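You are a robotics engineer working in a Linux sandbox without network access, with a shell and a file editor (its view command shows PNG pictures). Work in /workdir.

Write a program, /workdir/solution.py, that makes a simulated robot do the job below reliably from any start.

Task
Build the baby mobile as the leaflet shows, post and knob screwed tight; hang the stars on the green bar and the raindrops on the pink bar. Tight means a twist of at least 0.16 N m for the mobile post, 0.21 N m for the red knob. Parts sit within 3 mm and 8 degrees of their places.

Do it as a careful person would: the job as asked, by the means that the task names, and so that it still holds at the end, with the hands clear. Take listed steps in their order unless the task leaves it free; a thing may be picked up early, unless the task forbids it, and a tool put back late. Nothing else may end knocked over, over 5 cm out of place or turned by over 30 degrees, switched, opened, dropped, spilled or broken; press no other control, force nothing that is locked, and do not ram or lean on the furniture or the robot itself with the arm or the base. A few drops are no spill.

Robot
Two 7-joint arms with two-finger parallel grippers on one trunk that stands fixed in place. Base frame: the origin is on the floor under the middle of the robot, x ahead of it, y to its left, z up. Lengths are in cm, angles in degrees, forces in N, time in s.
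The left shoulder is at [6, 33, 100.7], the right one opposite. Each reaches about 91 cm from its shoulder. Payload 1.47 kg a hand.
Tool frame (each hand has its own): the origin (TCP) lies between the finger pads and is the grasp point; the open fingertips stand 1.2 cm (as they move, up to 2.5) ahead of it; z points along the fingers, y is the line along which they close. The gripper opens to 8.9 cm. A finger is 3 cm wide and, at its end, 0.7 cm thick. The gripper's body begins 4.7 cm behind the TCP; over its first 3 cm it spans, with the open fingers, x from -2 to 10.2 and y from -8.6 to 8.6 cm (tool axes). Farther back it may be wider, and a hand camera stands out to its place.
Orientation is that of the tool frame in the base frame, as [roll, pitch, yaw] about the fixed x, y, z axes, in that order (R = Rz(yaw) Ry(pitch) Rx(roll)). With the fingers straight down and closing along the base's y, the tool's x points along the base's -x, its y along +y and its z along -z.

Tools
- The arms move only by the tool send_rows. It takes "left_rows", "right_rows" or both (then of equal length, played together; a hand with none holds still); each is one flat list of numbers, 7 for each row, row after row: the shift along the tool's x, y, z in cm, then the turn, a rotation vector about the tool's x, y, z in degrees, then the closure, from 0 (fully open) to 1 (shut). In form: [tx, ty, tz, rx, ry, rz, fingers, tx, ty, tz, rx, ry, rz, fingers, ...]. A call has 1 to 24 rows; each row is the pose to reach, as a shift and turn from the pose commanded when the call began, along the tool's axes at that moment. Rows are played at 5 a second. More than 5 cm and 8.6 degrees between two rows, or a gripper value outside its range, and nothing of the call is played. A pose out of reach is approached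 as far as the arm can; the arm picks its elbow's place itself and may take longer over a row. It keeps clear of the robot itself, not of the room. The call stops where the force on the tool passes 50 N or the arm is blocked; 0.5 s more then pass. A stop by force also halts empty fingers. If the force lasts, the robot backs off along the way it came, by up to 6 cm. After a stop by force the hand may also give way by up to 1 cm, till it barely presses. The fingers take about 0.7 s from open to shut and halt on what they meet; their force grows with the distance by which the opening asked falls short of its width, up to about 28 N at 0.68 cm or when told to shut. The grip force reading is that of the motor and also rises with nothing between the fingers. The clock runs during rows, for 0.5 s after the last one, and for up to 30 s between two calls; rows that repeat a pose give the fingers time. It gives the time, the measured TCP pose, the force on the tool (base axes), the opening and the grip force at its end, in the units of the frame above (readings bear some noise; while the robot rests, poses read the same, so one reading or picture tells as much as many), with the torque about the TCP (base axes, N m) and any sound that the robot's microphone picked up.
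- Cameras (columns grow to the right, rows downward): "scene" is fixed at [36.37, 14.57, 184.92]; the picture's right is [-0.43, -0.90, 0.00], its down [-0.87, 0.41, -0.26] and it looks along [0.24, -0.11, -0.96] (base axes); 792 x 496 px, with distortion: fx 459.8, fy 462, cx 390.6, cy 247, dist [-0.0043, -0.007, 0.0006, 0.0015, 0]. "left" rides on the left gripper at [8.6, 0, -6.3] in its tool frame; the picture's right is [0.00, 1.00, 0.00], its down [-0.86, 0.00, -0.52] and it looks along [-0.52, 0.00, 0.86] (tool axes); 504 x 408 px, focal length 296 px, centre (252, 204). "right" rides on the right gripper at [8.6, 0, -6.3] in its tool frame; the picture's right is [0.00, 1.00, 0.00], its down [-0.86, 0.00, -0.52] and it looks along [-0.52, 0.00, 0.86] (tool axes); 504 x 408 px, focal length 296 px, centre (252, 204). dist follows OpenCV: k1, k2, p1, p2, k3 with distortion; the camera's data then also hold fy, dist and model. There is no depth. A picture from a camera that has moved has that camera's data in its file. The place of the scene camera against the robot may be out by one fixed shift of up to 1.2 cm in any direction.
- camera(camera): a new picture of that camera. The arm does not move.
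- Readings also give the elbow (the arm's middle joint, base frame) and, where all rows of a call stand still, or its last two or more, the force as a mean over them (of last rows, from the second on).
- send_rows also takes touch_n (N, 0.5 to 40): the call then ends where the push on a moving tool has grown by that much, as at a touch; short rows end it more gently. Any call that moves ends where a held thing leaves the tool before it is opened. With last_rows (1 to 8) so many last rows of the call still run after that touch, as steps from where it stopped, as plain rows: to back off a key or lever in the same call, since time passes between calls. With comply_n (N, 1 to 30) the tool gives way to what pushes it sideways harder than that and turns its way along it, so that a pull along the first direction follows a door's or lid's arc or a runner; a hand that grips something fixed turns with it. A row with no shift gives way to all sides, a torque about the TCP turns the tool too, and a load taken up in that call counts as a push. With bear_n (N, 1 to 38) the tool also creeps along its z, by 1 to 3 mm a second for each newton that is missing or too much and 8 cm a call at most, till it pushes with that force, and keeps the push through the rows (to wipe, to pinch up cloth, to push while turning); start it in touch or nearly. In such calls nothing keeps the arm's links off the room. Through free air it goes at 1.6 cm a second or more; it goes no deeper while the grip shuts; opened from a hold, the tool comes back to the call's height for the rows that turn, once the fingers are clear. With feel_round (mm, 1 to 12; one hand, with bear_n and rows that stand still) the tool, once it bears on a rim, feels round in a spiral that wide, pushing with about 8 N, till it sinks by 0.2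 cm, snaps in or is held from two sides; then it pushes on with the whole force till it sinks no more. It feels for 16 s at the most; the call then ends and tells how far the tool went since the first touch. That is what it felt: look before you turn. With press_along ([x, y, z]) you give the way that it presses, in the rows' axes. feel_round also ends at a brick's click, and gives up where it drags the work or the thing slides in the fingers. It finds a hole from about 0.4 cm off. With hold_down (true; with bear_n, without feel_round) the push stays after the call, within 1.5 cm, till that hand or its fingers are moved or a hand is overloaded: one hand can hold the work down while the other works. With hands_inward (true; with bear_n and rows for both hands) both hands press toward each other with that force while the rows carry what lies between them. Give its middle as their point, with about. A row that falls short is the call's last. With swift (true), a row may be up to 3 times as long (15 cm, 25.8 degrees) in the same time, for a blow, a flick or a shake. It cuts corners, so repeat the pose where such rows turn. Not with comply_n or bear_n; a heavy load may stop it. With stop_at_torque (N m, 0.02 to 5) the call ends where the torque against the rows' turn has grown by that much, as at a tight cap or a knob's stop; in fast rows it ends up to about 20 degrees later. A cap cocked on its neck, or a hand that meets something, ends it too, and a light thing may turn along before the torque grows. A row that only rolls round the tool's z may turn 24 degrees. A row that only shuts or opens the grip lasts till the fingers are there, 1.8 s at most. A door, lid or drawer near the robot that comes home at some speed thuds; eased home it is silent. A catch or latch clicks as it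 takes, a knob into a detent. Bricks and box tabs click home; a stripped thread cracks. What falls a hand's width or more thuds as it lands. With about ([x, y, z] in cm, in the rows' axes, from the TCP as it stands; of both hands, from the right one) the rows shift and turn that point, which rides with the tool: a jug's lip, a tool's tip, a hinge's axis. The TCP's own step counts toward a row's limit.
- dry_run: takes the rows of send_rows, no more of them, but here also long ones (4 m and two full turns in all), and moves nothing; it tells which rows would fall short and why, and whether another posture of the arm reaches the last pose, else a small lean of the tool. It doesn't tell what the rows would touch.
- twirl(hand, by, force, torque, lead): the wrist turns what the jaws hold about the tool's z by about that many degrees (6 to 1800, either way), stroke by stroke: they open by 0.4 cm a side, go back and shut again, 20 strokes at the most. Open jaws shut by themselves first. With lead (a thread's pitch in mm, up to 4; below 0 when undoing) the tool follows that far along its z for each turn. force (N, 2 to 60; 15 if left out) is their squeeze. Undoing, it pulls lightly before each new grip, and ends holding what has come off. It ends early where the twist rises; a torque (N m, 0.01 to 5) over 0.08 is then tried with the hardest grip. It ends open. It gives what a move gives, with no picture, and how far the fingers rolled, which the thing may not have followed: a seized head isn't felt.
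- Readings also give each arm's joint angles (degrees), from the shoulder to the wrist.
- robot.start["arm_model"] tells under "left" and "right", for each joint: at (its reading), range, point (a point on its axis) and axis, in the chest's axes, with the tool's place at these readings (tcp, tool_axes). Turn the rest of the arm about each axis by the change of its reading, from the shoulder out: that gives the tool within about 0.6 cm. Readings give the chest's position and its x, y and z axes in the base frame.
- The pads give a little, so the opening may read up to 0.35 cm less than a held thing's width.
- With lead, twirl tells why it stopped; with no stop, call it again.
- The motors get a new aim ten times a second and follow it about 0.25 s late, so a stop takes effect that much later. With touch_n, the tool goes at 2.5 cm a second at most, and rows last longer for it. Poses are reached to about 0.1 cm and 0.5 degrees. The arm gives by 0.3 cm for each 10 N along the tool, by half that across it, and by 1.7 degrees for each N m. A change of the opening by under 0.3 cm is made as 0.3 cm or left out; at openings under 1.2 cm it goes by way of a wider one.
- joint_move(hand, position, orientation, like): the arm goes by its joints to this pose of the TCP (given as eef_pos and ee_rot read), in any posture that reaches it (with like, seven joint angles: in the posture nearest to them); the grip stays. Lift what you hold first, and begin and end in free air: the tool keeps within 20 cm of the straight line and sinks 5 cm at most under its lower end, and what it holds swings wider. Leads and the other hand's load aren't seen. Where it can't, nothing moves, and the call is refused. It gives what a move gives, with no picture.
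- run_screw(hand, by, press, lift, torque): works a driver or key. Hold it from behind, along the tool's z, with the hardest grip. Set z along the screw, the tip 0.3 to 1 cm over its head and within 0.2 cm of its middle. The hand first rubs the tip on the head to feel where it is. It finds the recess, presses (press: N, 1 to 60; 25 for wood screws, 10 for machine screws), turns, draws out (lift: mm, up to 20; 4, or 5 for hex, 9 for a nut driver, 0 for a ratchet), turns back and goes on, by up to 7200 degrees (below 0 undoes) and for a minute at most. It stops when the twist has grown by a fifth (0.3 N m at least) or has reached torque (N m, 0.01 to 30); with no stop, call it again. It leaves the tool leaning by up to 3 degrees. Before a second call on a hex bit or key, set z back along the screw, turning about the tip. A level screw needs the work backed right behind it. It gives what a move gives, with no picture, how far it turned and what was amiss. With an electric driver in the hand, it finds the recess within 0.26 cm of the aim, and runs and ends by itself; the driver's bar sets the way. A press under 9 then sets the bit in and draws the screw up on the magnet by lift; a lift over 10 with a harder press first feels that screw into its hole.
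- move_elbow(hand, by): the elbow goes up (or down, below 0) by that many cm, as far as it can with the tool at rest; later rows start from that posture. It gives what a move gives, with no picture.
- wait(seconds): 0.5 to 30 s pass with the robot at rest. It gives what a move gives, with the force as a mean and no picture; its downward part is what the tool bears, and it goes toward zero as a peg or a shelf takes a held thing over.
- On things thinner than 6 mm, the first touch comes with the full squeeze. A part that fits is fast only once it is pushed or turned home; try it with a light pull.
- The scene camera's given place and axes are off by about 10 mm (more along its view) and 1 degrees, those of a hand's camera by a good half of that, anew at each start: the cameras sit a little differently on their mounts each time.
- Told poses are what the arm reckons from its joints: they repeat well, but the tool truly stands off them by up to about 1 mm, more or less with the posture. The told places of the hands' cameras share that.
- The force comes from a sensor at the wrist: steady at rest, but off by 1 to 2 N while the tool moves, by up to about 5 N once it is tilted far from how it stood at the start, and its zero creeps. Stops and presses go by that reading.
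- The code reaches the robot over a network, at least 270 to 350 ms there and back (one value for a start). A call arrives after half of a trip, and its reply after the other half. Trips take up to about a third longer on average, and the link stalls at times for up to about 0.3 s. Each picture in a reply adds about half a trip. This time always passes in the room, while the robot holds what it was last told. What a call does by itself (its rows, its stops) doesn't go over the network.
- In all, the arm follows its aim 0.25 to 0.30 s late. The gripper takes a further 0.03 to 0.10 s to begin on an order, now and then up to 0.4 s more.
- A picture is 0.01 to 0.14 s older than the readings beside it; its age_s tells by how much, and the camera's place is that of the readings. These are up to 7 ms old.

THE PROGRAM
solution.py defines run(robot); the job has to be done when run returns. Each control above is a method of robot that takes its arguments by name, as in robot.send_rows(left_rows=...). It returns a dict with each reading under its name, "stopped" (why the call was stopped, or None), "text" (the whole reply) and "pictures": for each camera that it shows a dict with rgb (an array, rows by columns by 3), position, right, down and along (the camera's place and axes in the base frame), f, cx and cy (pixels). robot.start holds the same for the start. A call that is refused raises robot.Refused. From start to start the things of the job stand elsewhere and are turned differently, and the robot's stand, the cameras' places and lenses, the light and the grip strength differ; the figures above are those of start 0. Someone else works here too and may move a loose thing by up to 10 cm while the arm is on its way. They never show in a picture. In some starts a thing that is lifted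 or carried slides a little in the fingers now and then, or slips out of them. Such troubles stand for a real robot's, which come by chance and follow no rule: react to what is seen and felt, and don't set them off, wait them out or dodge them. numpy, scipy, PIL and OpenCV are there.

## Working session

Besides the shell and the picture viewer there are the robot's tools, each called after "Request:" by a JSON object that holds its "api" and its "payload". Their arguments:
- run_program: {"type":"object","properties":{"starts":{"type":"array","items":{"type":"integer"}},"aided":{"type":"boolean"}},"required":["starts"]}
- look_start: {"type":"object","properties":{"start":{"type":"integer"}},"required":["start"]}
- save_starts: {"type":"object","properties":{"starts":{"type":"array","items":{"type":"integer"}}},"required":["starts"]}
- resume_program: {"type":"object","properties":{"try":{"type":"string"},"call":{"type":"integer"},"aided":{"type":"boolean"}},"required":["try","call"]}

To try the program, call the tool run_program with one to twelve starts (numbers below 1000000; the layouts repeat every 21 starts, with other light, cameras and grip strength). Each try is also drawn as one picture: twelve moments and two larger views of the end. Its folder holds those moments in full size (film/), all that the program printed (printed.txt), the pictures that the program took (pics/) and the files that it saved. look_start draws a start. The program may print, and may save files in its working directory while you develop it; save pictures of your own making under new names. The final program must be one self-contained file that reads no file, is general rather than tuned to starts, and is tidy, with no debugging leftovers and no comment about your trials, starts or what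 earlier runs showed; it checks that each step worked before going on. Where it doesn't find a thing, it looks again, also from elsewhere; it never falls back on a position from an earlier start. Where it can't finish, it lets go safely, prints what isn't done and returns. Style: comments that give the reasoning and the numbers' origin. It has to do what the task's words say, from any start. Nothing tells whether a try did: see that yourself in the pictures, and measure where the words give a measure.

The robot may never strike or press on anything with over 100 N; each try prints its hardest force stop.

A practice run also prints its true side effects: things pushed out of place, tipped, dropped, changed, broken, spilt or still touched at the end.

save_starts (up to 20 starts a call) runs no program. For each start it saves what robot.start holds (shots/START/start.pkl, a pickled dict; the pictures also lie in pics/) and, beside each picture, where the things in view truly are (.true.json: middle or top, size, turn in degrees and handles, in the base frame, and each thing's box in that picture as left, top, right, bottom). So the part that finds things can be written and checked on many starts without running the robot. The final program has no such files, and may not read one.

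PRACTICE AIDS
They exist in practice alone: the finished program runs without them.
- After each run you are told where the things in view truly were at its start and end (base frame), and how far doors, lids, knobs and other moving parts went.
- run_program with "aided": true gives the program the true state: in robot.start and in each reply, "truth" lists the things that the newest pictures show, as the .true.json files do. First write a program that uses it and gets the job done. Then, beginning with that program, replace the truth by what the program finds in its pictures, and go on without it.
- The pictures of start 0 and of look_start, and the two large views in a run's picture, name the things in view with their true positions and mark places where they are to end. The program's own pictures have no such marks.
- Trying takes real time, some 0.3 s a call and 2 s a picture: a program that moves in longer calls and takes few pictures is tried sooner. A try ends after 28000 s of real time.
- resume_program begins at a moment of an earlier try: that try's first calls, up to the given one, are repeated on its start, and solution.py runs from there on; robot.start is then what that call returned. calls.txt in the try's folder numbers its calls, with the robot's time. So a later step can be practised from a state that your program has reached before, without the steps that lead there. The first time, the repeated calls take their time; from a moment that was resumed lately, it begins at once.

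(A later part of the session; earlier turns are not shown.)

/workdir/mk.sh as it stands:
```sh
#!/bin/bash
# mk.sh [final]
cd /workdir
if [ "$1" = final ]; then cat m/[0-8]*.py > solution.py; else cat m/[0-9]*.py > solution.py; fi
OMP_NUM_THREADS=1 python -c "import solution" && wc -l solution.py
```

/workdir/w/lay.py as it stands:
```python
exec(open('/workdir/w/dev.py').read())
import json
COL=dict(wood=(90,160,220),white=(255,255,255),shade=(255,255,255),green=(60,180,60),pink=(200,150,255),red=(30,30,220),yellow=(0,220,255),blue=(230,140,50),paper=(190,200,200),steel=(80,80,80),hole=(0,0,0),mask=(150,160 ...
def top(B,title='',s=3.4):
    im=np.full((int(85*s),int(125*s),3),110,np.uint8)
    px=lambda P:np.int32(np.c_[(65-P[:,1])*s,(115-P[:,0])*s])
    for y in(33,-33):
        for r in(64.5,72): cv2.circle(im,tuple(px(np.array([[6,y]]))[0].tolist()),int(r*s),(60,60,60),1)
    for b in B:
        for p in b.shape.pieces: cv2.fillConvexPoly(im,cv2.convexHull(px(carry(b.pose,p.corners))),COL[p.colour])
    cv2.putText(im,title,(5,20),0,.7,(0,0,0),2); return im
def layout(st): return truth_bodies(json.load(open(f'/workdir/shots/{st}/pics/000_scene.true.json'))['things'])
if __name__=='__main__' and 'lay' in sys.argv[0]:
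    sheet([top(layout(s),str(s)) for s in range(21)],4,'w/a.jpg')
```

```bash
cd /workdir; cat m/3_arm.py
```

```text
# ---------------------------------------------------------------- arm kinematics

APART = 19  # the robot lets a wrist come about 18 cm near the other arm's column


class Chain:
    """One arm's joints, in degrees, from the model that the robot gives at the start."""

    def __init__(self, start, side):
        model = start['arm_model'][side]
        chest, tool = shift(start['chest position']), shift(model['tcp'])
        chest[:3, :3] = np.transpose(start['chest axes'])
        tool[:3, :3] = np.transpose(model['tool_axes'])
        self.tool = chest @ frame(tool[:3, 2], tool[:3, 0], place(tool))
        self.at, self.range = np.array(model['at']), np.array(model['range'])
        self.points = carry(chest, np.array(model['point']))
        self.axes = unit(np.array(model['axis']) @ chest[:3, :3].T)
        # With all joints at zero the arm stands straight up in the x-z plane.
        upright, points, axes = (part[0] for part in self.forward(np.zeros((1, 7))))
        self.shoulder = points[0]
        self.neighbour = carry(chest, np.array(model['point']) * (1, -1, 1))[0]  # the other shoulder
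        self.signs = np.sign(axes @ (Y + Z))
        links = np.diff(points[[0, 3, 4]], axis=0)
        self.lengths, self.slants = norm(links), np.arctan2(links[:, 0], links[:, 2])
        self.wrist_side, _, self.wrist_back = np.abs(place(upright) - points[4])

    def forward(self, joints):
        """Tool poses, joint points and joint axes for a stack of joint angles."""
        steps = turn(((joints - self.at)[..., None] * self.axes).reshape(-1, 3)).reshape(-1, 7, 4, 4)
        steps[..., :3, 3] = self.points - np.einsum('njab,jb->nja', steps[..., :3, :3], self.points)
        for j in range(1, 7):
            steps[:, j] = steps[:, j - 1] @ steps[:, j]
        points = np.einsum('njab,jb->nja', steps[..., :3, :3], self.points) + place(steps)
        return steps[:, 6] @ self.tool, points, np.einsum('njab,jb->nja', steps[..., :3, :3], self.axes)

    def tools(self, joints):
        """Tool poses for joint angles in an array of any shape."""
        return self.forward(joints.reshape(-1, 7))[0].reshape(*joints.shape[:-1], 4, 4)

    def solve(self, poses):
        """Elbow-up joint angles for a stack of tool poses, and their strain (inf: out of reach)."""
        up, down = self.branch(poses, 1), self.branch(poses, -1)
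        better = down[1] < up[1]
        return np.where(better[:, None], down[0], up[0]), np.where(better, down[1], up[1])

    def branch(self, poses, bend):
        """The wrist sits to the forearm's side of the tool's axis, so the two are found in turns."""
        along, (upper, fore) = poses[:, :3, 2], self.lengths
        back = place(poses) - self.wrist_back * along - self.shoulder
        forearm = unit(back) - 0.4 * Z
        for _ in range(6):
            side = -bend * unit(forearm - along * np.sum(forearm * along, 1, keepdims=True))
            wrist = back + self.wrist_side * side
            out, span = unit(wrist * (X + Y)), norm(wrist)
            elbow = np.arccos(np.clip((span ** 2 - upper ** 2 - fore ** 2) / (2 * upper * fore), -1, 1))
            lean = (np.arctan2(norm(wrist[:, :2]), wrist[:, 2])
                    - np.arctan2(fore * np.sin(elbow), upper + fore * np.cos(elbow)))
            dip = (lean + elbow - self.slants[1])[:, None]
            before, forearm = forearm, out * np.sin(dip) + Z * np.cos(dip)
        hinge = np.cross(along, side)

        def roll(a, b, axis):
            return np.arctan2(np.sum(np.cross(a, b) * axis, 1), np.sum(a * b, 1))

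        joints = np.degrees(np.column_stack([
            np.arctan2(out[:, 1], out[:, 0]), lean - self.slants[0], 0 * lean,
            elbow + self.slants[0] - self.slants[1], roll(np.cross(Z, out), hinge, forearm),
            roll(forearm, along, hinge), roll(-side, poses[:, :3, 0], along)])) * self.signs
        room = np.minimum(joints - self.range[:, 0], self.range[:, 1] - joints).min(1)
        elbow, wrist_turn, wrist_bend = np.degrees(elbow), np.abs(joints[:, 4]), np.abs(joints[:, 5])
        apart = level_distance(wrist + self.shoulder, self.neighbour) - APART
        reached = ((elbow > 12) & (room > 12) & (wrist_turn < 135) & (apart > 3)
                   & (norm(forearm - before) < 0.02))
        # A straight elbow or wrist leaves the arm no way to make small corrections.
        strain = (2 * ramp(elbow, 40, 10) ** 2 + ramp(room, 40, 10) + ramp(wrist_bend, 35, 10)
                  + (wrist_turn / 110) ** 2 + (joints[:, 6] / 220) ** 2 + 0.5 * (bend < 0)
                  + ramp(apart, 12, 3))
        return joints, np.where(reached, strain, np.inf)

    def follow(self, poses, joints):
        """The joint angles by which the robot will track these rows, or None if it cannot.

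        Like its controller, this takes the least joint motion from each row to the next.
        """
        path = []
        for pose in poses:
            before = joints
            for _ in range(8):
                now, points, axes = (part[0] for part in self.forward(joints[None]))
                error = np.r_[(place(pose) - place(now)) / 30,
                              np.radians(rotation_vector(pose @ inverse(now)))]
                if norm(error) < 2e-3:
                    break
                jacobian = np.vstack([np.cross(axes, place(now) - points).T / 30, axes.T])
                joints = joints + np.degrees(
                    jacobian.T @ np.linalg.solve(jacobian @ jacobian.T + 1e-3 * np.eye(6), error))
            room = np.minimum(joints - self.range[:, 0], self.range[:, 1] - joints).min()
            if norm(error) > 4e-3 or room < 2 or np.abs(joints - before).max() > 25:
                return None
            path.append(joints)

    def links(self, joints):
        """Balls along the forearm and wrist, for a stack of joint angles."""
        points = self.forward(joints)[1]
        share = np.linspace(0, 1, 5)[:, None]
        return points[:, 3, None] * (1 - share) + points[:, 4, None] * share, np.full(5, 6.0)


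def straight(start, goal, step=3.0, step_angle=7.0):
    """Rows along a straight line, with no more than these steps between them."""
    offset, vector = place(goal) - place(start), rotation_vector(goal @ inverse(start))
    count = int(max(norm(offset) / step, norm(vector) / step_angle)) + 1
    share = np.arange(1, count + 1)[:, None] / count
    poses = turn(share * vector) @ start
    poses[:, :3, 3] = place(start) + share * offset
    return poses


class Room:
    """What must not be touched: the table's plane and the skins of the given bodies."""

    FAR = 4.0  # larger gaps are all as good

    def __init__(self, bodies):
        points = [carry(b.pose, b.shape.skin) for b in bodies] + [np.zeros((1, 3))]
        self.tree = cKDTree(np.vstack(points))

    def gap(self, centres, radii, table=True):
        """For each set of balls, its least distance from anything."""
        distance = self.tree.query(centres, distance_upper_bound=np.max(radii) + self.FAR)[0]
        if table:
            distance = np.minimum(distance, centres[..., 2] - TABLE)
        return np.minimum((distance - radii).min(-1), self.FAR)

    def hand_gap(self, poses, gap, table=True):
        balls = hand_balls(gap)
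        return self.gap(carry(poses, balls[:, :3]), balls[:, 3], table)

    def body_gap(self, poses, shape, table=True):
        return self.gap(carry(poses, shape.skin[thin(shape.skin, 0.9)]), 0, table)


# ---------------------------------------------------------------- moving an arm

SPARE = 1.3  # how much wider than a part the fingers open


class Arm:
    """Moves one arm and keeps its latest readings."""

    def __init__(self, robot, side):
        self.robot, self.side = robot, side
        self.chain = Chain(robot.start, side)
        self.outward = np.sign(self.chain.shoulder[1])
        self.closure, self.held, self.parked = 0.0, None, False
        self.gripped = self.first_seen = None  # the held part's pose at first: as aimed, as fitted
        self.missed = []  # poses that it did not get to
        self.random = np.random.default_rng(0)
        self.read(robot.start)
        self.camera = Camera(robot.start['pictures'][side], self.pose)

    def read(self, reply):
        def reading(name):
            return np.array(reply[f'{self.side}_{name}'], float)

        self.pose = shift(reading('eef_pos'))
        self.pose[:3, :3] = Rotation.from_euler('xyz', reading('ee_rot'), degrees=True).as_matrix()
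        self.joints, self.gap = reading('joint angles'), float(reading('finger_gap'))
        self.force, self.torque = reading('contact_force'), reading('torque')

    def rest(self):
        self.read(self.robot.wait(seconds=0.5))

    def look(self):
        """A View from the hand, taken at rest so that picture and reading agree."""
        self.rest()
        picture = self.robot.camera(camera=self.side)['pictures'][self.side]
        fingers = [Body('finger', shape, shift((0, side * self.gap / 2, fingertip(self.gap))), self)
                   for shape, side in zip(FINGERS, (-1, 1))]
        return View(picture, self.camera, self.pose, fingers)

    def send(self, poses, **options):
        """Plays the poses as rows; tells why it stopped, if it did.

        Rows count from the measured pose, so each call also makes up for the last one's error.
        """
        for first in range(0, len(poses), 24):
            if first and not alike(self.pose, poses[first], 5, 8.6):  # the most that a row may step
                return 'it fell short'
            steps = inverse(self.pose) @ np.array(poses[first:first + 24])
            rows = np.c_[place(steps), rotation_vector(steps), np.full(len(steps), self.closure)]
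            reply = self.robot.send_rows(**{self.side + '_rows': rows.ravel().tolist()}, **options)
            self.read(reply)
            if self.held and self.gap < 0.3:
                lost = self.unload()
                lost.sure = False
                raise Trouble(f'the {lost.name} slipped out of the fingers')
            if reply['stopped']:
                return reply['stopped']
        return None

    def play(self, poses):
        self.parked = False
        stopped = self.send(poses)
        if stopped or norm(place(self.pose) - place(poses[-1])) > 1.0:
            self.missed.append(poses[-1])
            raise Trouble(f'the {self.side} arm did not arrive: {stopped or "out of reach"}')

    def line(self, goal, step=3.0, step_angle=7.0):
        self.play(straight(self.pose, goal, step, step_angle))

    def settle(self, goal):
        """Goes to a near pose as exactly as the readings can tell."""
        for _ in range(3):
            self.line(goal, 1.5, 5)
            if alike(goal, self.pose, 0.035, 0.16):
                break

    def feel(self, goal, step=0.2, force=3.0):
        """Goes slowly toward the goal; True if it touched something on the way."""
        return bool(self.send(straight(self.pose, goal, step, 2), touch_n=force))

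    def approach(self, goal):
        """Brings the empty fingers to a part, ready to stop should they meet something."""
        if not self.feel(goal, 0.4, 5):
            self.settle(goal)
        elif norm(place(goal) - place(self.pose)) > 0.4:
            self.missed.append(goal)
            raise Trouble(f'the {self.side} fingers met something')

    def fingers(self, gap):
        closure = float(np.clip(1 - gap / OPEN, 0, 1))
        if abs(closure - self.closure) > 0.01:
            self.closure = closure
            self.send([self.pose])

    def grip(self, width):
        """Shuts the fingers; True if they stop at that width. The pads give by up to 0.35 cm."""
        self.fingers(0)
        return -0.5 < self.gap - width < 0.3

    def let_go(self, back):
        """Opens a little and draws the fingers back along their length."""
        if self.closure == 1:
            self.fingers(self.gap + SPARE)
        self.line(self.pose @ shift(-back * Z), 1.5)

    def unload(self):
        """Books the held body as lying where it is now."""
        body, self.held = self.held, None
        body.pose, body.holder = self.pose @ body.pose, None
        return body

    def upright(self, point, roll):
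        """The tool pointing down at the point, rolled clockwise from the middle of the last joint."""
        pose = frame(-Z, point - self.chain.shoulder, point)
        return pose @ turn((roll + self.outward * self.chain.solve(pose[None])[0][0, 6]) * Z)

    def roll_to(self, goal, angle):
        """Rolls the empty hand by that angle about its own axis, and ends at the goal."""
        self.play(goal @ turns(Z, np.linspace(-angle, 0, int(abs(angle) / 20) + 2)))
        self.settle(goal)

    def leeway(self, room, poses):
        """The least distance of the hand and its load from anything, for each pose."""
        gaps = room.hand_gap(poses, self.gap)
        return np.minimum(gaps, room.body_gap(poses @ self.held.pose, self.held.shape)) if self.held else gaps

    def clearance(self, room, poses, joints):
        """The same, with the forearm and the robot's own columns taken into account."""
        links, radii = self.chain.links(joints)
        # The arm's own column stands under its shoulder; the hand is about 12 cm in radius.
        return np.min([self.leeway(room, poses), room.gap(links, radii),
                       level_distance(links, self.chain.neighbour).min(1) - APART,
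                       level_distance(place(poses), self.chain.shoulder) - 22], 0)

    def rows_along(self, corners):
        """Evenly spaced rows, and their joint angles, along a polyline of joint angles."""
        joints = np.vstack([np.linspace(a, b, int(np.abs(b - a).max() / 2) + 2)
                            for a, b in zip(corners, corners[1:])])
        poses = self.chain.tools(joints)
        steps = inverse(poses[:-1]) @ poses[1:]
        size = np.maximum(norm(place(steps)) / (3.0 if self.held else 4.0),
                          norm(rotation_vector(steps)) / 7.5)
        length = np.r_[0, np.cumsum(size)]
        marks = np.linspace(0, length[-1], int(length[-1]) + 2)
        joints = np.column_stack([np.interp(marks, length, column) for column in joints.T])
        return self.chain.tools(joints), joints

    def doorways(self, pose, joints, count):
        """Joint angles at the pose or, ever more often, at a pose 10 cm back from it or over it."""
        ways = (Z, -pose[:3, 2], unit((self.chain.shoulder - place(pose)) * (X + Y)))
        paths = (self.chain.follow(straight(pose, shift(10 * way) @ pose), joints) for way in ways)
        ends = np.array([joints] + [path[-1] for path in paths if path is not None])
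        far = self.random.random(count) < np.linspace(-0.2, 2, count)
        return ends[far * self.random.integers(len(ends), size=count), None]

    def detours(self, goal, end, hazard, count=900):
        """Polylines of joint angles to the goal, over random corners; the cheapest first.

        hazard(points) tells how much dearer it is to carry the load through those points.
        """
        first, last = self.doorways(self.pose, self.joints, count), self.doorways(goal, end, count)
        share = self.random.choice((0, 0.15, 0.35), (count, 2, 1)) * [[1], [-1]] + [[0], [1]]
        even, boldness = first + share * (last - first), 2.5 * np.linspace(0, 1, count)[:, None, None] ** 1.3
        detour = self.random.normal((0, -14, 0, 6, 0, 0, 0), (14, 14, 0, 18, 0, 10, 0), (count, 2, 7))
        detour[..., 5] -= detour[..., 1] + detour[..., 3]  # the wrist keeps the tool's pitch
        middle = even + boldness * detour
        # A turning wrist makes the tool sag toward the robot, so every third way is drawn in space.
        start, stop, poses = (self.chain.tools(joints[::3]) for joints in (first, last, even))
        poses[..., :3, 3] = (place(start) + share[::3] * place(stop - start)
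                             + boldness[::3] * self.random.normal((2, 0, 1), 3, place(poses).shape))
        middle[::3] = self.chain.solve(poses.reshape(-1, 4, 4))[0].reshape(-1, 2, 7)
        middle = np.clip(middle, *(self.chain.range + (8, -8)).T)
        corners = np.concatenate([0 * first + self.joints, first, middle, last, 0 * last + end], 1)
        halves = corners.repeat(2, 1)
        halves = (halves[:, 1:] + halves[:, :-1]) / 2
        poses = self.chain.tools(halves)
        price = norm(np.diff(place(poses), axis=1)) + 0.1 * norm(np.diff(halves, axis=1))
        if self.held:
            risk = hazard(carry(poses, self.held.middle[None])[..., 0, :])
            price *= 1 + (risk[:, 1:] + risk[:, :-1]) / 2
        return corners[np.argsort(price.sum(1))]

    def route(self, goal, room, hazard):
        """Rows to the goal that keep clear of the room, or None."""
        (end,), (strain,) = self.chain.solve(goal[None])
        if strain == np.inf:
            return None
        at_ends = self.clearance(room, np.array([self.pose, goal]), np.array([self.joints, end]))
        for margin in (2.5, 1.8, 1.2, 1.2):  # the arm cuts corners by about 1 cm
            for way in self.detours(goal, end, hazard):
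                poses, joints = self.rows_along(way)
                poses[-1] = goal
                gone = np.r_[0, np.cumsum(norm(np.diff(place(poses), axis=0)))]
                need = np.minimum(margin, np.minimum(at_ends[0] + gone / 8,
                                                     at_ends[1] + (gone[-1] - gone) / 8) - 0.25)
                if (self.clearance(room, poses, joints) < need).any():
                    continue
                between = np.vstack([straight(a, b, 1.0) for a, b in zip(poses, poses[1:])])
                if self.leeway(room, between).min() < min(0.8, at_ends.min() - 0.25):
                    continue  # a thin peg fits between two rows
                joints = self.chain.follow(poses, self.joints)
                if (joints is not None and room.gap(*self.chain.links(joints)).min() > 0.5
                        and not self.mirrored(goal, joints[-1], 12)):
                    return poses[1:]
        return None

    def mirrored(self, pose, joints, margin=0):
        """Whether the upper arm has rolled past 90 degrees, as it may where it passes the vertical.

        In that posture the shoulder soon meets its stop. Only parking undoes it.
        """
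        return abs(joints[2]) > 90 - margin and not alike(pose, self.parking, 1, 5)

    def raise_elbow(self):
        """Brings the elbow back up if it has swung out."""
        if abs(self.joints[2]) > 25:
            self.read(self.robot.move_elbow(hand=self.side, by=15))

    def strain(self, poses):
        """The price of each pose for this arm; poses like one that it has missed cost more."""
        strain = self.chain.solve(poses)[1]
        for missed in self.missed:
            parallel = norm((poses - missed)[:, :3, :3]).max(1) < 0.4
            strain += 3 * (parallel & (norm(place(poses) - place(missed)) < 12))
        return strain

    def park(self):
        """Also takes the elbow-up posture that all plans assume; rows slowly drift away from it."""
        joints = self.chain.solve(self.parking[None])[0][0]
        if np.abs(joints - self.joints).max() > 8:
            angles = Rotation.from_matrix(self.parking[:3, :3]).as_euler('xyz', degrees=True)
            self.read(self.robot.joint_move(hand=self.side, position=place(self.parking).tolist(),
                                            orientation=angles.tolist(), like=joints.tolist()))
        self.parked = True

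    @property
    def parking(self):
        """Beside the work, high over the table, the camera facing away from the robot."""
        return frame(-Z, X + 0.8 * self.outward * Y, self.chain.shoulder + (27, 23 * self.outward, 3))
```

```bash
cd /workdir; cat m/4_bench.py
```

```text
# ---------------------------------------------------------------- knowing where things are

SPOTS = grid(115, 0.6)[in_work_area(grid(115, 0.6))] + TABLE * Z
CLOSE = 0.55  # the share of an outline that has to lie on edges for a fit to be believed
ROLL = 8.0    # the knob is nearly a ball, so it is kept this much farther from the table's edges


class Bench:
    """The two arms, and what is known about the things on the table."""

    def __init__(self, robot):
        self.robot = robot
        self.arms = [Arm(robot, 'left'), Arm(robot, 'right')]
        self.scene_camera = Camera(robot.start['pictures']['scene'])
        self.leaflet, self.mobile = Body('leaflet', LEAFLET), Body('foot', FOOT)
        self.post, self.drum, self.knob = Body('post', POST), Body('drum', DRUM), Body('knob', KNOB)
        self.green, self.pink = Body('green bar', GREEN), Body('pink bar', PINK)
        # Large things come first, so that small ones are not sought in their colours.
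        self.bodies = [self.leaflet, self.mobile, self.green, self.pink, self.post,
                       Body('star', STAR), Body('star', STAR), Body('raindrop', RAINDROP),
                       Body('raindrop', RAINDROP), self.knob, self.drum]
        self.table = None
        self.hung = {}  # ornament: seat

    def others(self, *bodies):
        return [b for b in self.bodies if b.pose is not None and not b.holder and b not in bodies]

    def hiding(self, body):
        """All that may hide the body from a hand's camera."""
        return self.others(body) + [a.held for a in self.arms if a.held and a.held is not body]

    def free_seats(self, shape):
        return [seat for seat in PLACES[shape] if not any(np.allclose(seat, s) for s in self.hung.values())]

    def off_table(self, points):
        """How far points are outside the part of the table that is known to be there."""
        return (points[..., :2] @ self.table[:, :2].T + self.table[:, 2]).max(-1)

    def hazard(self, points):
        """A price for having a part at these points: what falls off the table is lost for good.

        A part may bounce about as far as it fell, so it is best carried low.
        """
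        height = points[..., 2] - TABLE
        stray = np.minimum(4 + 0.7 * height, 15) + ROLL * bool(self.knob.holder)
        return np.maximum(self.off_table(points) + stray, 0) + 0.1 * height

    def nearest_arm(self, point):
        return min(self.arms, key=lambda arm: level_distance(arm.chain.shoulder, point))

    # ------------------------------------------------------------ going places

    def go(self, arm, goal):
        """Moves an arm clear of everything, once the other one is out of its way."""
        for other in self.arms:
            if other is not arm:
                self.park(other)
        self.travel(arm, goal)

    def travel(self, arm, goal):
        arm.raise_elbow()
        start, rows = arm.pose, arm.route(goal, Room(self.others()), self.hazard)
        if rows is not None:
            arm.play(rows)
            if not arm.mirrored(goal, arm.joints):
                return arm.raise_elbow()
            arm.play([*rows[::-1], start])
        arm.missed.append(goal)
        raise Trouble(f'the {arm.side} arm has no free way')

    def park(self, arm):
        if not arm.parked:
            self.travel(arm, arm.parking)
            arm.park()

    # ------------------------------------------------------------ looking

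    def scene(self):
        return View(self.robot.camera(camera='scene')['pictures']['scene'], self.scene_camera)

    def sought(self, body, views, others, near=None, reach=15):
        """The best Fit of the body near a point or anywhere, or None."""
        spots = SPOTS if near is None else SPOTS[level_distance(SPOTS, near) < reach]
        if body is not self.mobile:
            if self.mobile.pose is not None:  # it may have fallen on the foot
                spots = spots + np.outer(level_distance(spots, place(self.mobile.pose)) < 6.5, 2.4 * Z)
            return locate(body, views, others, spots)
        foot = locate(Body('foot', FOOT), views, others, spots)
        if body.shape is FOOT:
            return foot
        # The bars may hide the foot, so the mobile is also tried where it stood.
        return max((self.turned(shift(place(each.pose) - place(body.pose)) @ body.pose, views, others)
                    for each in [body] + ([foot.body] if foot else [])), key=lambda each: each.worth)

    def turned(self, pose, views, others):
        """The best Fit of the mobile at this place, whichever way its bars point by now."""
        yaws = [0] if self.green in self.bodies else range(-90, 90, 15)
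        fits = [fit([self.mobile.at(each)], [STANDING], views, others, (2, 1, 0.5, 0.15))[0]
                for each in pose @ turns(Z, yaws)]
        # Where the bars do not show, all headings fit alike, and the given one is kept.
        return max(zip(fits, yaws), key=lambda each: each[0].worth * (1 if each[1] else 1.1))[0]

    def believe(self, body, result, sure=True):
        """Takes over a fitted pose: for sure if the edges support it, else only as a hint."""
        if result is None or sure and result.support < CLOSE:
            return False
        body.pose, body.sure = result.body.pose, sure
        if body is self.mobile:
            body.pose = frame(Z, body.pose[:3, 0], place(body.pose) * (X + Y) + TABLE * Z)
        return True

    def survey(self):
        """Finds everything, and learns how the three cameras really sit."""
        for arm in self.arms:
            arm.park()
            arm.fingers(OPEN)
        scene = self.scene()
        for body in self.bodies:
            self.believe(body, self.sought(body, [scene], self.others(body)), sure=False)
        views = [view for arm in self.arms for view in self.calibrate(arm)]
        for body in self.bodies[1:]:
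            near = None if body.pose is None else body.middle
            nearest = views if near is None else sorted(
                views, key=lambda view: level_distance(place(view.tool), near))[:4]
            seen = [b for b in self.others(body) if b.sure or b is self.leaflet]
            self.believe(body, self.sought(body, nearest, seen, near, 7))
        seen = [body for body in self.bodies if body.sure]
        if len(seen) < 5:
            raise Trouble('too few parts are in sight')
        fit(seen, [FIXED] * len(seen), [scene], (), (4, 3, 2, 1.2, 0.6, 0.3), self.scene_camera)
        if not any(self.believe(self.leaflet, self.sought(self.leaflet, each, seen), sure=False)
                   for each in ([scene], views)):
            raise Trouble('the leaflet is not in sight')
        base = carry(self.leaflet.pose, np.array([(x, y, 0) for x in (-19, 19) for y in (2, 17)]))
        self.table = table_sides(scene, np.vstack([base, *(body.middle for body in seen)]))

    def find_rest(self):
        """Seeks afresh what the hands have not seen yet; its first sighting may have been wrong."""
        rest = [body for body in self.bodies[1:] if not body.sure]
        for body in rest:
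            body.pose = None
        for body in rest:
            self.find(body)

    def calibrate(self, arm):
        """Four views from one spot, a quarter roll apart.

        The camera's error turns with the hand while the parts stay put, so the fit can tell the
        two apart. The fingers, whose place is known, tie the camera to the tool.
        """
        middles = np.array([b.middle for b in self.others(self.leaflet)] + [65 * X])
        out = middles[np.argsort(level_distance(middles, arm.chain.shoulder))[:5]].mean(0)
        out = (out - arm.chain.shoulder) * (X + Y)
        spot = arm.chain.shoulder * (X + Y) + unit(out) * min(norm(out), 56) + (TABLE + 24) * Z
        self.go(arm, arm.upright(spot, -135))
        views = [arm.look()]
        for _ in range(3):
            arm.roll_to(arm.pose @ turn(90 * Z), 90)
            views.append(arm.look())
        fingers, bare = views[0].fingers, [view.without_fingers() for view in views]
        fit(fingers, [FIXED] * 2, bare, (), (1.6, 1.2, 0.6, 0.3, 0.15), arm.camera)
        seen = []
        for body in self.others(self.leaflet):
            result = self.sought(body, views, seen + [b for b in self.others() if b is self.leaflet],
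                                 body.middle, 7)
            seen += [result.body] if result else []
        # To a tilted camera all parts seem raised, but only the post can lean on another.
        seen = [body if body.shape is POST else body.laid_flat() for body in seen]
        slacks = [LEANING if body.shape is POST else LYING for body in seen]
        fit(seen + fingers, slacks + [FIXED] * 2, bare, camera=arm.camera)
        return views

    def refresh(self, view, *apart):
        """Checks that the things in view are where they were; someone may have moved one."""
        for body in self.others(*apart):
            if not view.inside(view.project(body.middle[None]))[0]:
                continue
            result, = fit([body], [LEVEL], [view], self.hiding(body), (0.6, 0.3, 0.15))
            if result.support > CLOSE or result.bad < 40 or body is self.leaflet:
                continue
            if not self.believe(body, self.sought(body, [view], self.hiding(body), body.middle)):
                self.believe(body, self.sought(body, [self.scene()], self.others(body), body.middle),
                             sure=False)

    def sight(self, body, views):
        """Measures a loose body in close views; it is sought round its place if it is not there."""
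        result = way_up(refit(body, views, self.hiding(body)), body.pose, views, self.hiding(body))
        if result.support < 0.8:  # it may even have moved between the views
            again = self.sought(body, views[-1:], self.hiding(body), body.middle)
            if again and again.support > result.support + 0.1:
                result = again
        if not self.believe(body, result):
            body.sure = False
            raise Trouble(f'the {body.name} is not where it was')

    def inspect(self, point):
        """Views of the point from two sides, by the nearer hand unless its load is in the way."""
        first, second = sorted(self.arms, key=lambda arm: (bool(arm.held), arm is not self.nearest_arm(point)))
        return self.look_at(first, point) or self.look_at(second, point)

    def look_at(self, arm, point):
        out = unit((point - arm.chain.shoulder) * (X + Y))
        ways = np.vstack([frame(out * np.sin(tilt) - Z * np.cos(tilt), out) @ turns(Z, range(0, 360, 30))
                          for tilt in np.radians((0, 20, 40))])
        rays = carry(ways @ arm.camera.told, np.outer((28, 36, 48), Z))
        poses = (shift(point - rays) @ ways[:, None]).reshape(-1, 4, 4)
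        lines = point - place(poses @ arm.camera.told)
        # While the place of the post or of the mobile is in doubt, the hand stays above their height.
        lowest = TABLE + (12 if self.post.sure and self.mobile.sure else 31)
        free = (Room(self.others()).hand_gap(poses, arm.gap) > 3) & (place(poses)[:, 2] > lowest)
        prices = np.where(free, arm.strain(poses) + norm(lines) / 15, np.inf)
        views = []
        for _ in range(2):
            best = prices.argmin()
            if prices[best] < np.inf:
                self.go(arm, poses[best])
                views.append(arm.look())
                prices += 3 * ramp(angle_between(lines, lines[best]), 45, 0)
        return views

    def find(self, body):
        """Looks from the scene camera, where the body was last, then all over the table."""
        for arm in self.arms:
            self.park(arm)
            if not arm.held:
                arm.fingers(OPEN)  # they would hide a part of the view
        hint = self.sought(body, [self.scene()], self.others(body))
        points = [b.middle for b in (hint and hint.body, body) if b and b.pose is not None]
        self.believe(body, hint, sure=False)
        points += [spot for spot in grid(100, 25) + TABLE * Z if self.off_table(spot) < 12]
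        for point in points:
            views = self.inspect(point * (X + Y) + (TABLE + (body is self.mobile) * body.shape.centre[2]) * Z)
            results = [self.sought(body, views, self.hiding(body))] if views else []
            if views and body is not self.mobile and level_distance(point, place(self.mobile.pose)) < 25:
                results += self.perched(body, views)
            # Chance matches with other things' edges are worth about 1.5, true ones 4 and more.
            results = [result for result in results if result and result.worth > 2.5]
            if self.believe(body, max(results, key=lambda result: result.worth, default=None)):
                return
        raise Trouble(f'the {body.name} is nowhere to be seen')

    def perched(self, body, views):
        """Fits of the body on the mobile, where it may have landed on or over its place."""
        yaws = range(-90, 90, 15) if body in (self.green, self.pink) else [0]
        return [fit([body.at(self.mobile.pose @ shift(height * Z) @ seat @ yaw)], [LEANING], views,
                    self.others(body))[0]
                for seat in self.free_seats(body.shape) for height in (0, 1.2) for yaw in turns(Z, yaws)]
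```

```bash
cd /workdir; sleep 300; cat w/a.txt w/b.txt | cut -c1-260; pgrep -f mock.py
```

```text
#9 cpu 107 rows 1294: foot [60  5]; aside knob l [68 30] 0; aside post l [60 55] 0; turn 60 ;   slow hang 28; turn 90 ; turn 90 ; turn 90 
#10 cpu 90 rows 1263: aside star l [50 70] 0; aside raindrop l [40 70] 0; aside post l [55 60] 0; turn 90 ; turn 90 ; turn 90 ; turn 90 
#0 cpu 83 rows 1380: aside knob l [72 35] 0; aside post l [62 48] 0; turn 30 ; turn 105 ; turn 105 ; turn 60 ; turn 105 ; turn 105 
#1 cpu 86 rows 1214: aside post l [62 55] 0; turn 90 ;   slow hang 32; turn 60 ; turn 105 ; turn 105 
#2 cpu 80 rows 1533: aside green bar l [65 42] 0; aside pink bar l [65 50] 0; aside post l [60 55] 0; foot [65 17];   slow place_foot 27; aside drum l [68 35] 0; turn 90 ; turn 90 ; turn 90 ; turn 90 ; turn 90 ; turn 90 
#3 cpu 82 rows 1412: foot [55 -3]; aside post r [62 22] 1; aside post l [65 30] 0;   slow screw 26; turn 60 ; turn 90 ; turn 90 ; turn 90 ; turn 105 ; turn 105 
#4 cpu 73 rows 1528: aside green bar l [65 40] 0; aside pink bar l [65 32] 0; aside post l [65 48] 0; foot [62  9];   slow place_foot 29; turn 30 ; turn 90 ; turn 90 ; turn 90 ; turn 90 ; turn 90 
#5 cpu 83 rows 1399: aside raindrop r [ 65 -35] 0; aside post l [60 55] 1; aside post l [60 55] 0; turn 90 ; turn 90 ; turn 90 ; turn 90 ; turn 90 ; turn 90 
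#13 cpu 77 rows 1576: aside green bar l [62 32] 0; aside pink bar l [62 40] 0; foot [59  3]; aside knob l [72 25] 0; aside post r [62 25] 0; turn 30 ; turn 105 ; turn 105 ; turn 60 ; turn 105 ; turn 105 
#15 cpu 99 rows 1474: foot [61  6]; aside pink bar l [65 38] 0; aside drum l [72 35] 0; aside post l [72 45] 0; turn 60 ; turn 90 ; turn 90 ; turn 90 ; turn 90 ; turn 90 
#11 cpu 78 rows 1498: aside green bar l [60 45] 0; foot [57 -1]; aside post l [60 52] 1; aside post l [60 52] 0; turn 30 ; turn 105 ; turn 105 ; turn 60 ; turn 105 ; turn 105 
#12 cpu 87 rows 1488: aside green bar l [62 45] 0; aside pink bar l [62 52] 0; foot [64 15]; aside post l [62 35] 0; turn 30 ; turn 90 ; turn 90 ; turn 90 ; turn 90 ; turn 90 
#14 cpu 70 rows 1496: aside green bar l [62 28] 0; aside post l [62 35] 0; foot [58  1]; aside pink bar l [65 42] 0; aside drum r [62 20] 0; turn 105 ; turn 105 ; turn 60 ; turn 105 ; turn 105 
#16 cpu 66 rows 1364: foot [59  3]; aside post l [62 50] 0; turn 60 ; turn 90 ; turn 90 ; turn 60 ; turn 105 ; turn 105 
#17 cpu 90 rows 1358: aside post l [60 55] 1; aside post l [60 55] 0; turn 60 ; turn 90 ; turn 90 ; turn 90 ; turn 90 ; turn 90 
#18 cpu 80 rows 1394: foot [60  4]; aside post l [62 50] 1; aside post l [60 52] 0; turn 90 ; turn 90 ; turn 90 ; turn 90 ; turn 90 ; turn 90 
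17107
17109
```

```bash
cd /workdir; sleep 200; cat w/a.txt w/b.txt | cut -c1-260 | grep -E "^#(6|7|8|19|20) "; pgrep -f mock.py; echo '{"views":1}' > w/cfg.json; ./mk.sh; du -sh runs; ls runs | tail -5
```

```text
#6 cpu 85 rows 1544: foot [62  9]; push pink bar [88 13]; aside pink bar l [58 52] 0; aside post l [65 35] 0; turn 90 ; turn 90 ; turn 90 ; turn 90 ; turn 90 ; turn 90 
#7 cpu 74 rows 1379: foot [63 11]; aside post l [65 42] 0; turn 30 ; turn 90 ; turn 90 ; turn 90 ; turn 90 ; turn 90 
#8 cpu 65 rows 1601: aside green bar l [60 25] 0; aside drum l [62 35] 0; foot [57 -1]; push pink bar [80 10]; aside post r [62 18] 0; turn 60 ; turn 90 ; turn 90 ; turn 90 ; turn 105 ; turn 105 
#19 cpu 90 rows 1320: aside post l [58 58] 0; foot [60  4]; aside knob l [68 30] 0; turn 60 ; turn 90 ; turn 90 ; turn 90 
#20 cpu 72 rows 1250: foot [61  7]; aside post l [55 48] 0; turn 90 ; turn 90 ; turn 90 ; turn 90 
2549 solution.py
41G	runs
050_start198
050_start199
050_start200
051_start196
052_start195
```

```bash
cd /workdir; rm -f runs/04[0-9]_*/view_*.pkl; df -h /workdir | tail -1; rm -rf w/m_053; cp -r m w/m_053
```

```text
/dev/vda        252G   27G   55G  33% /
```

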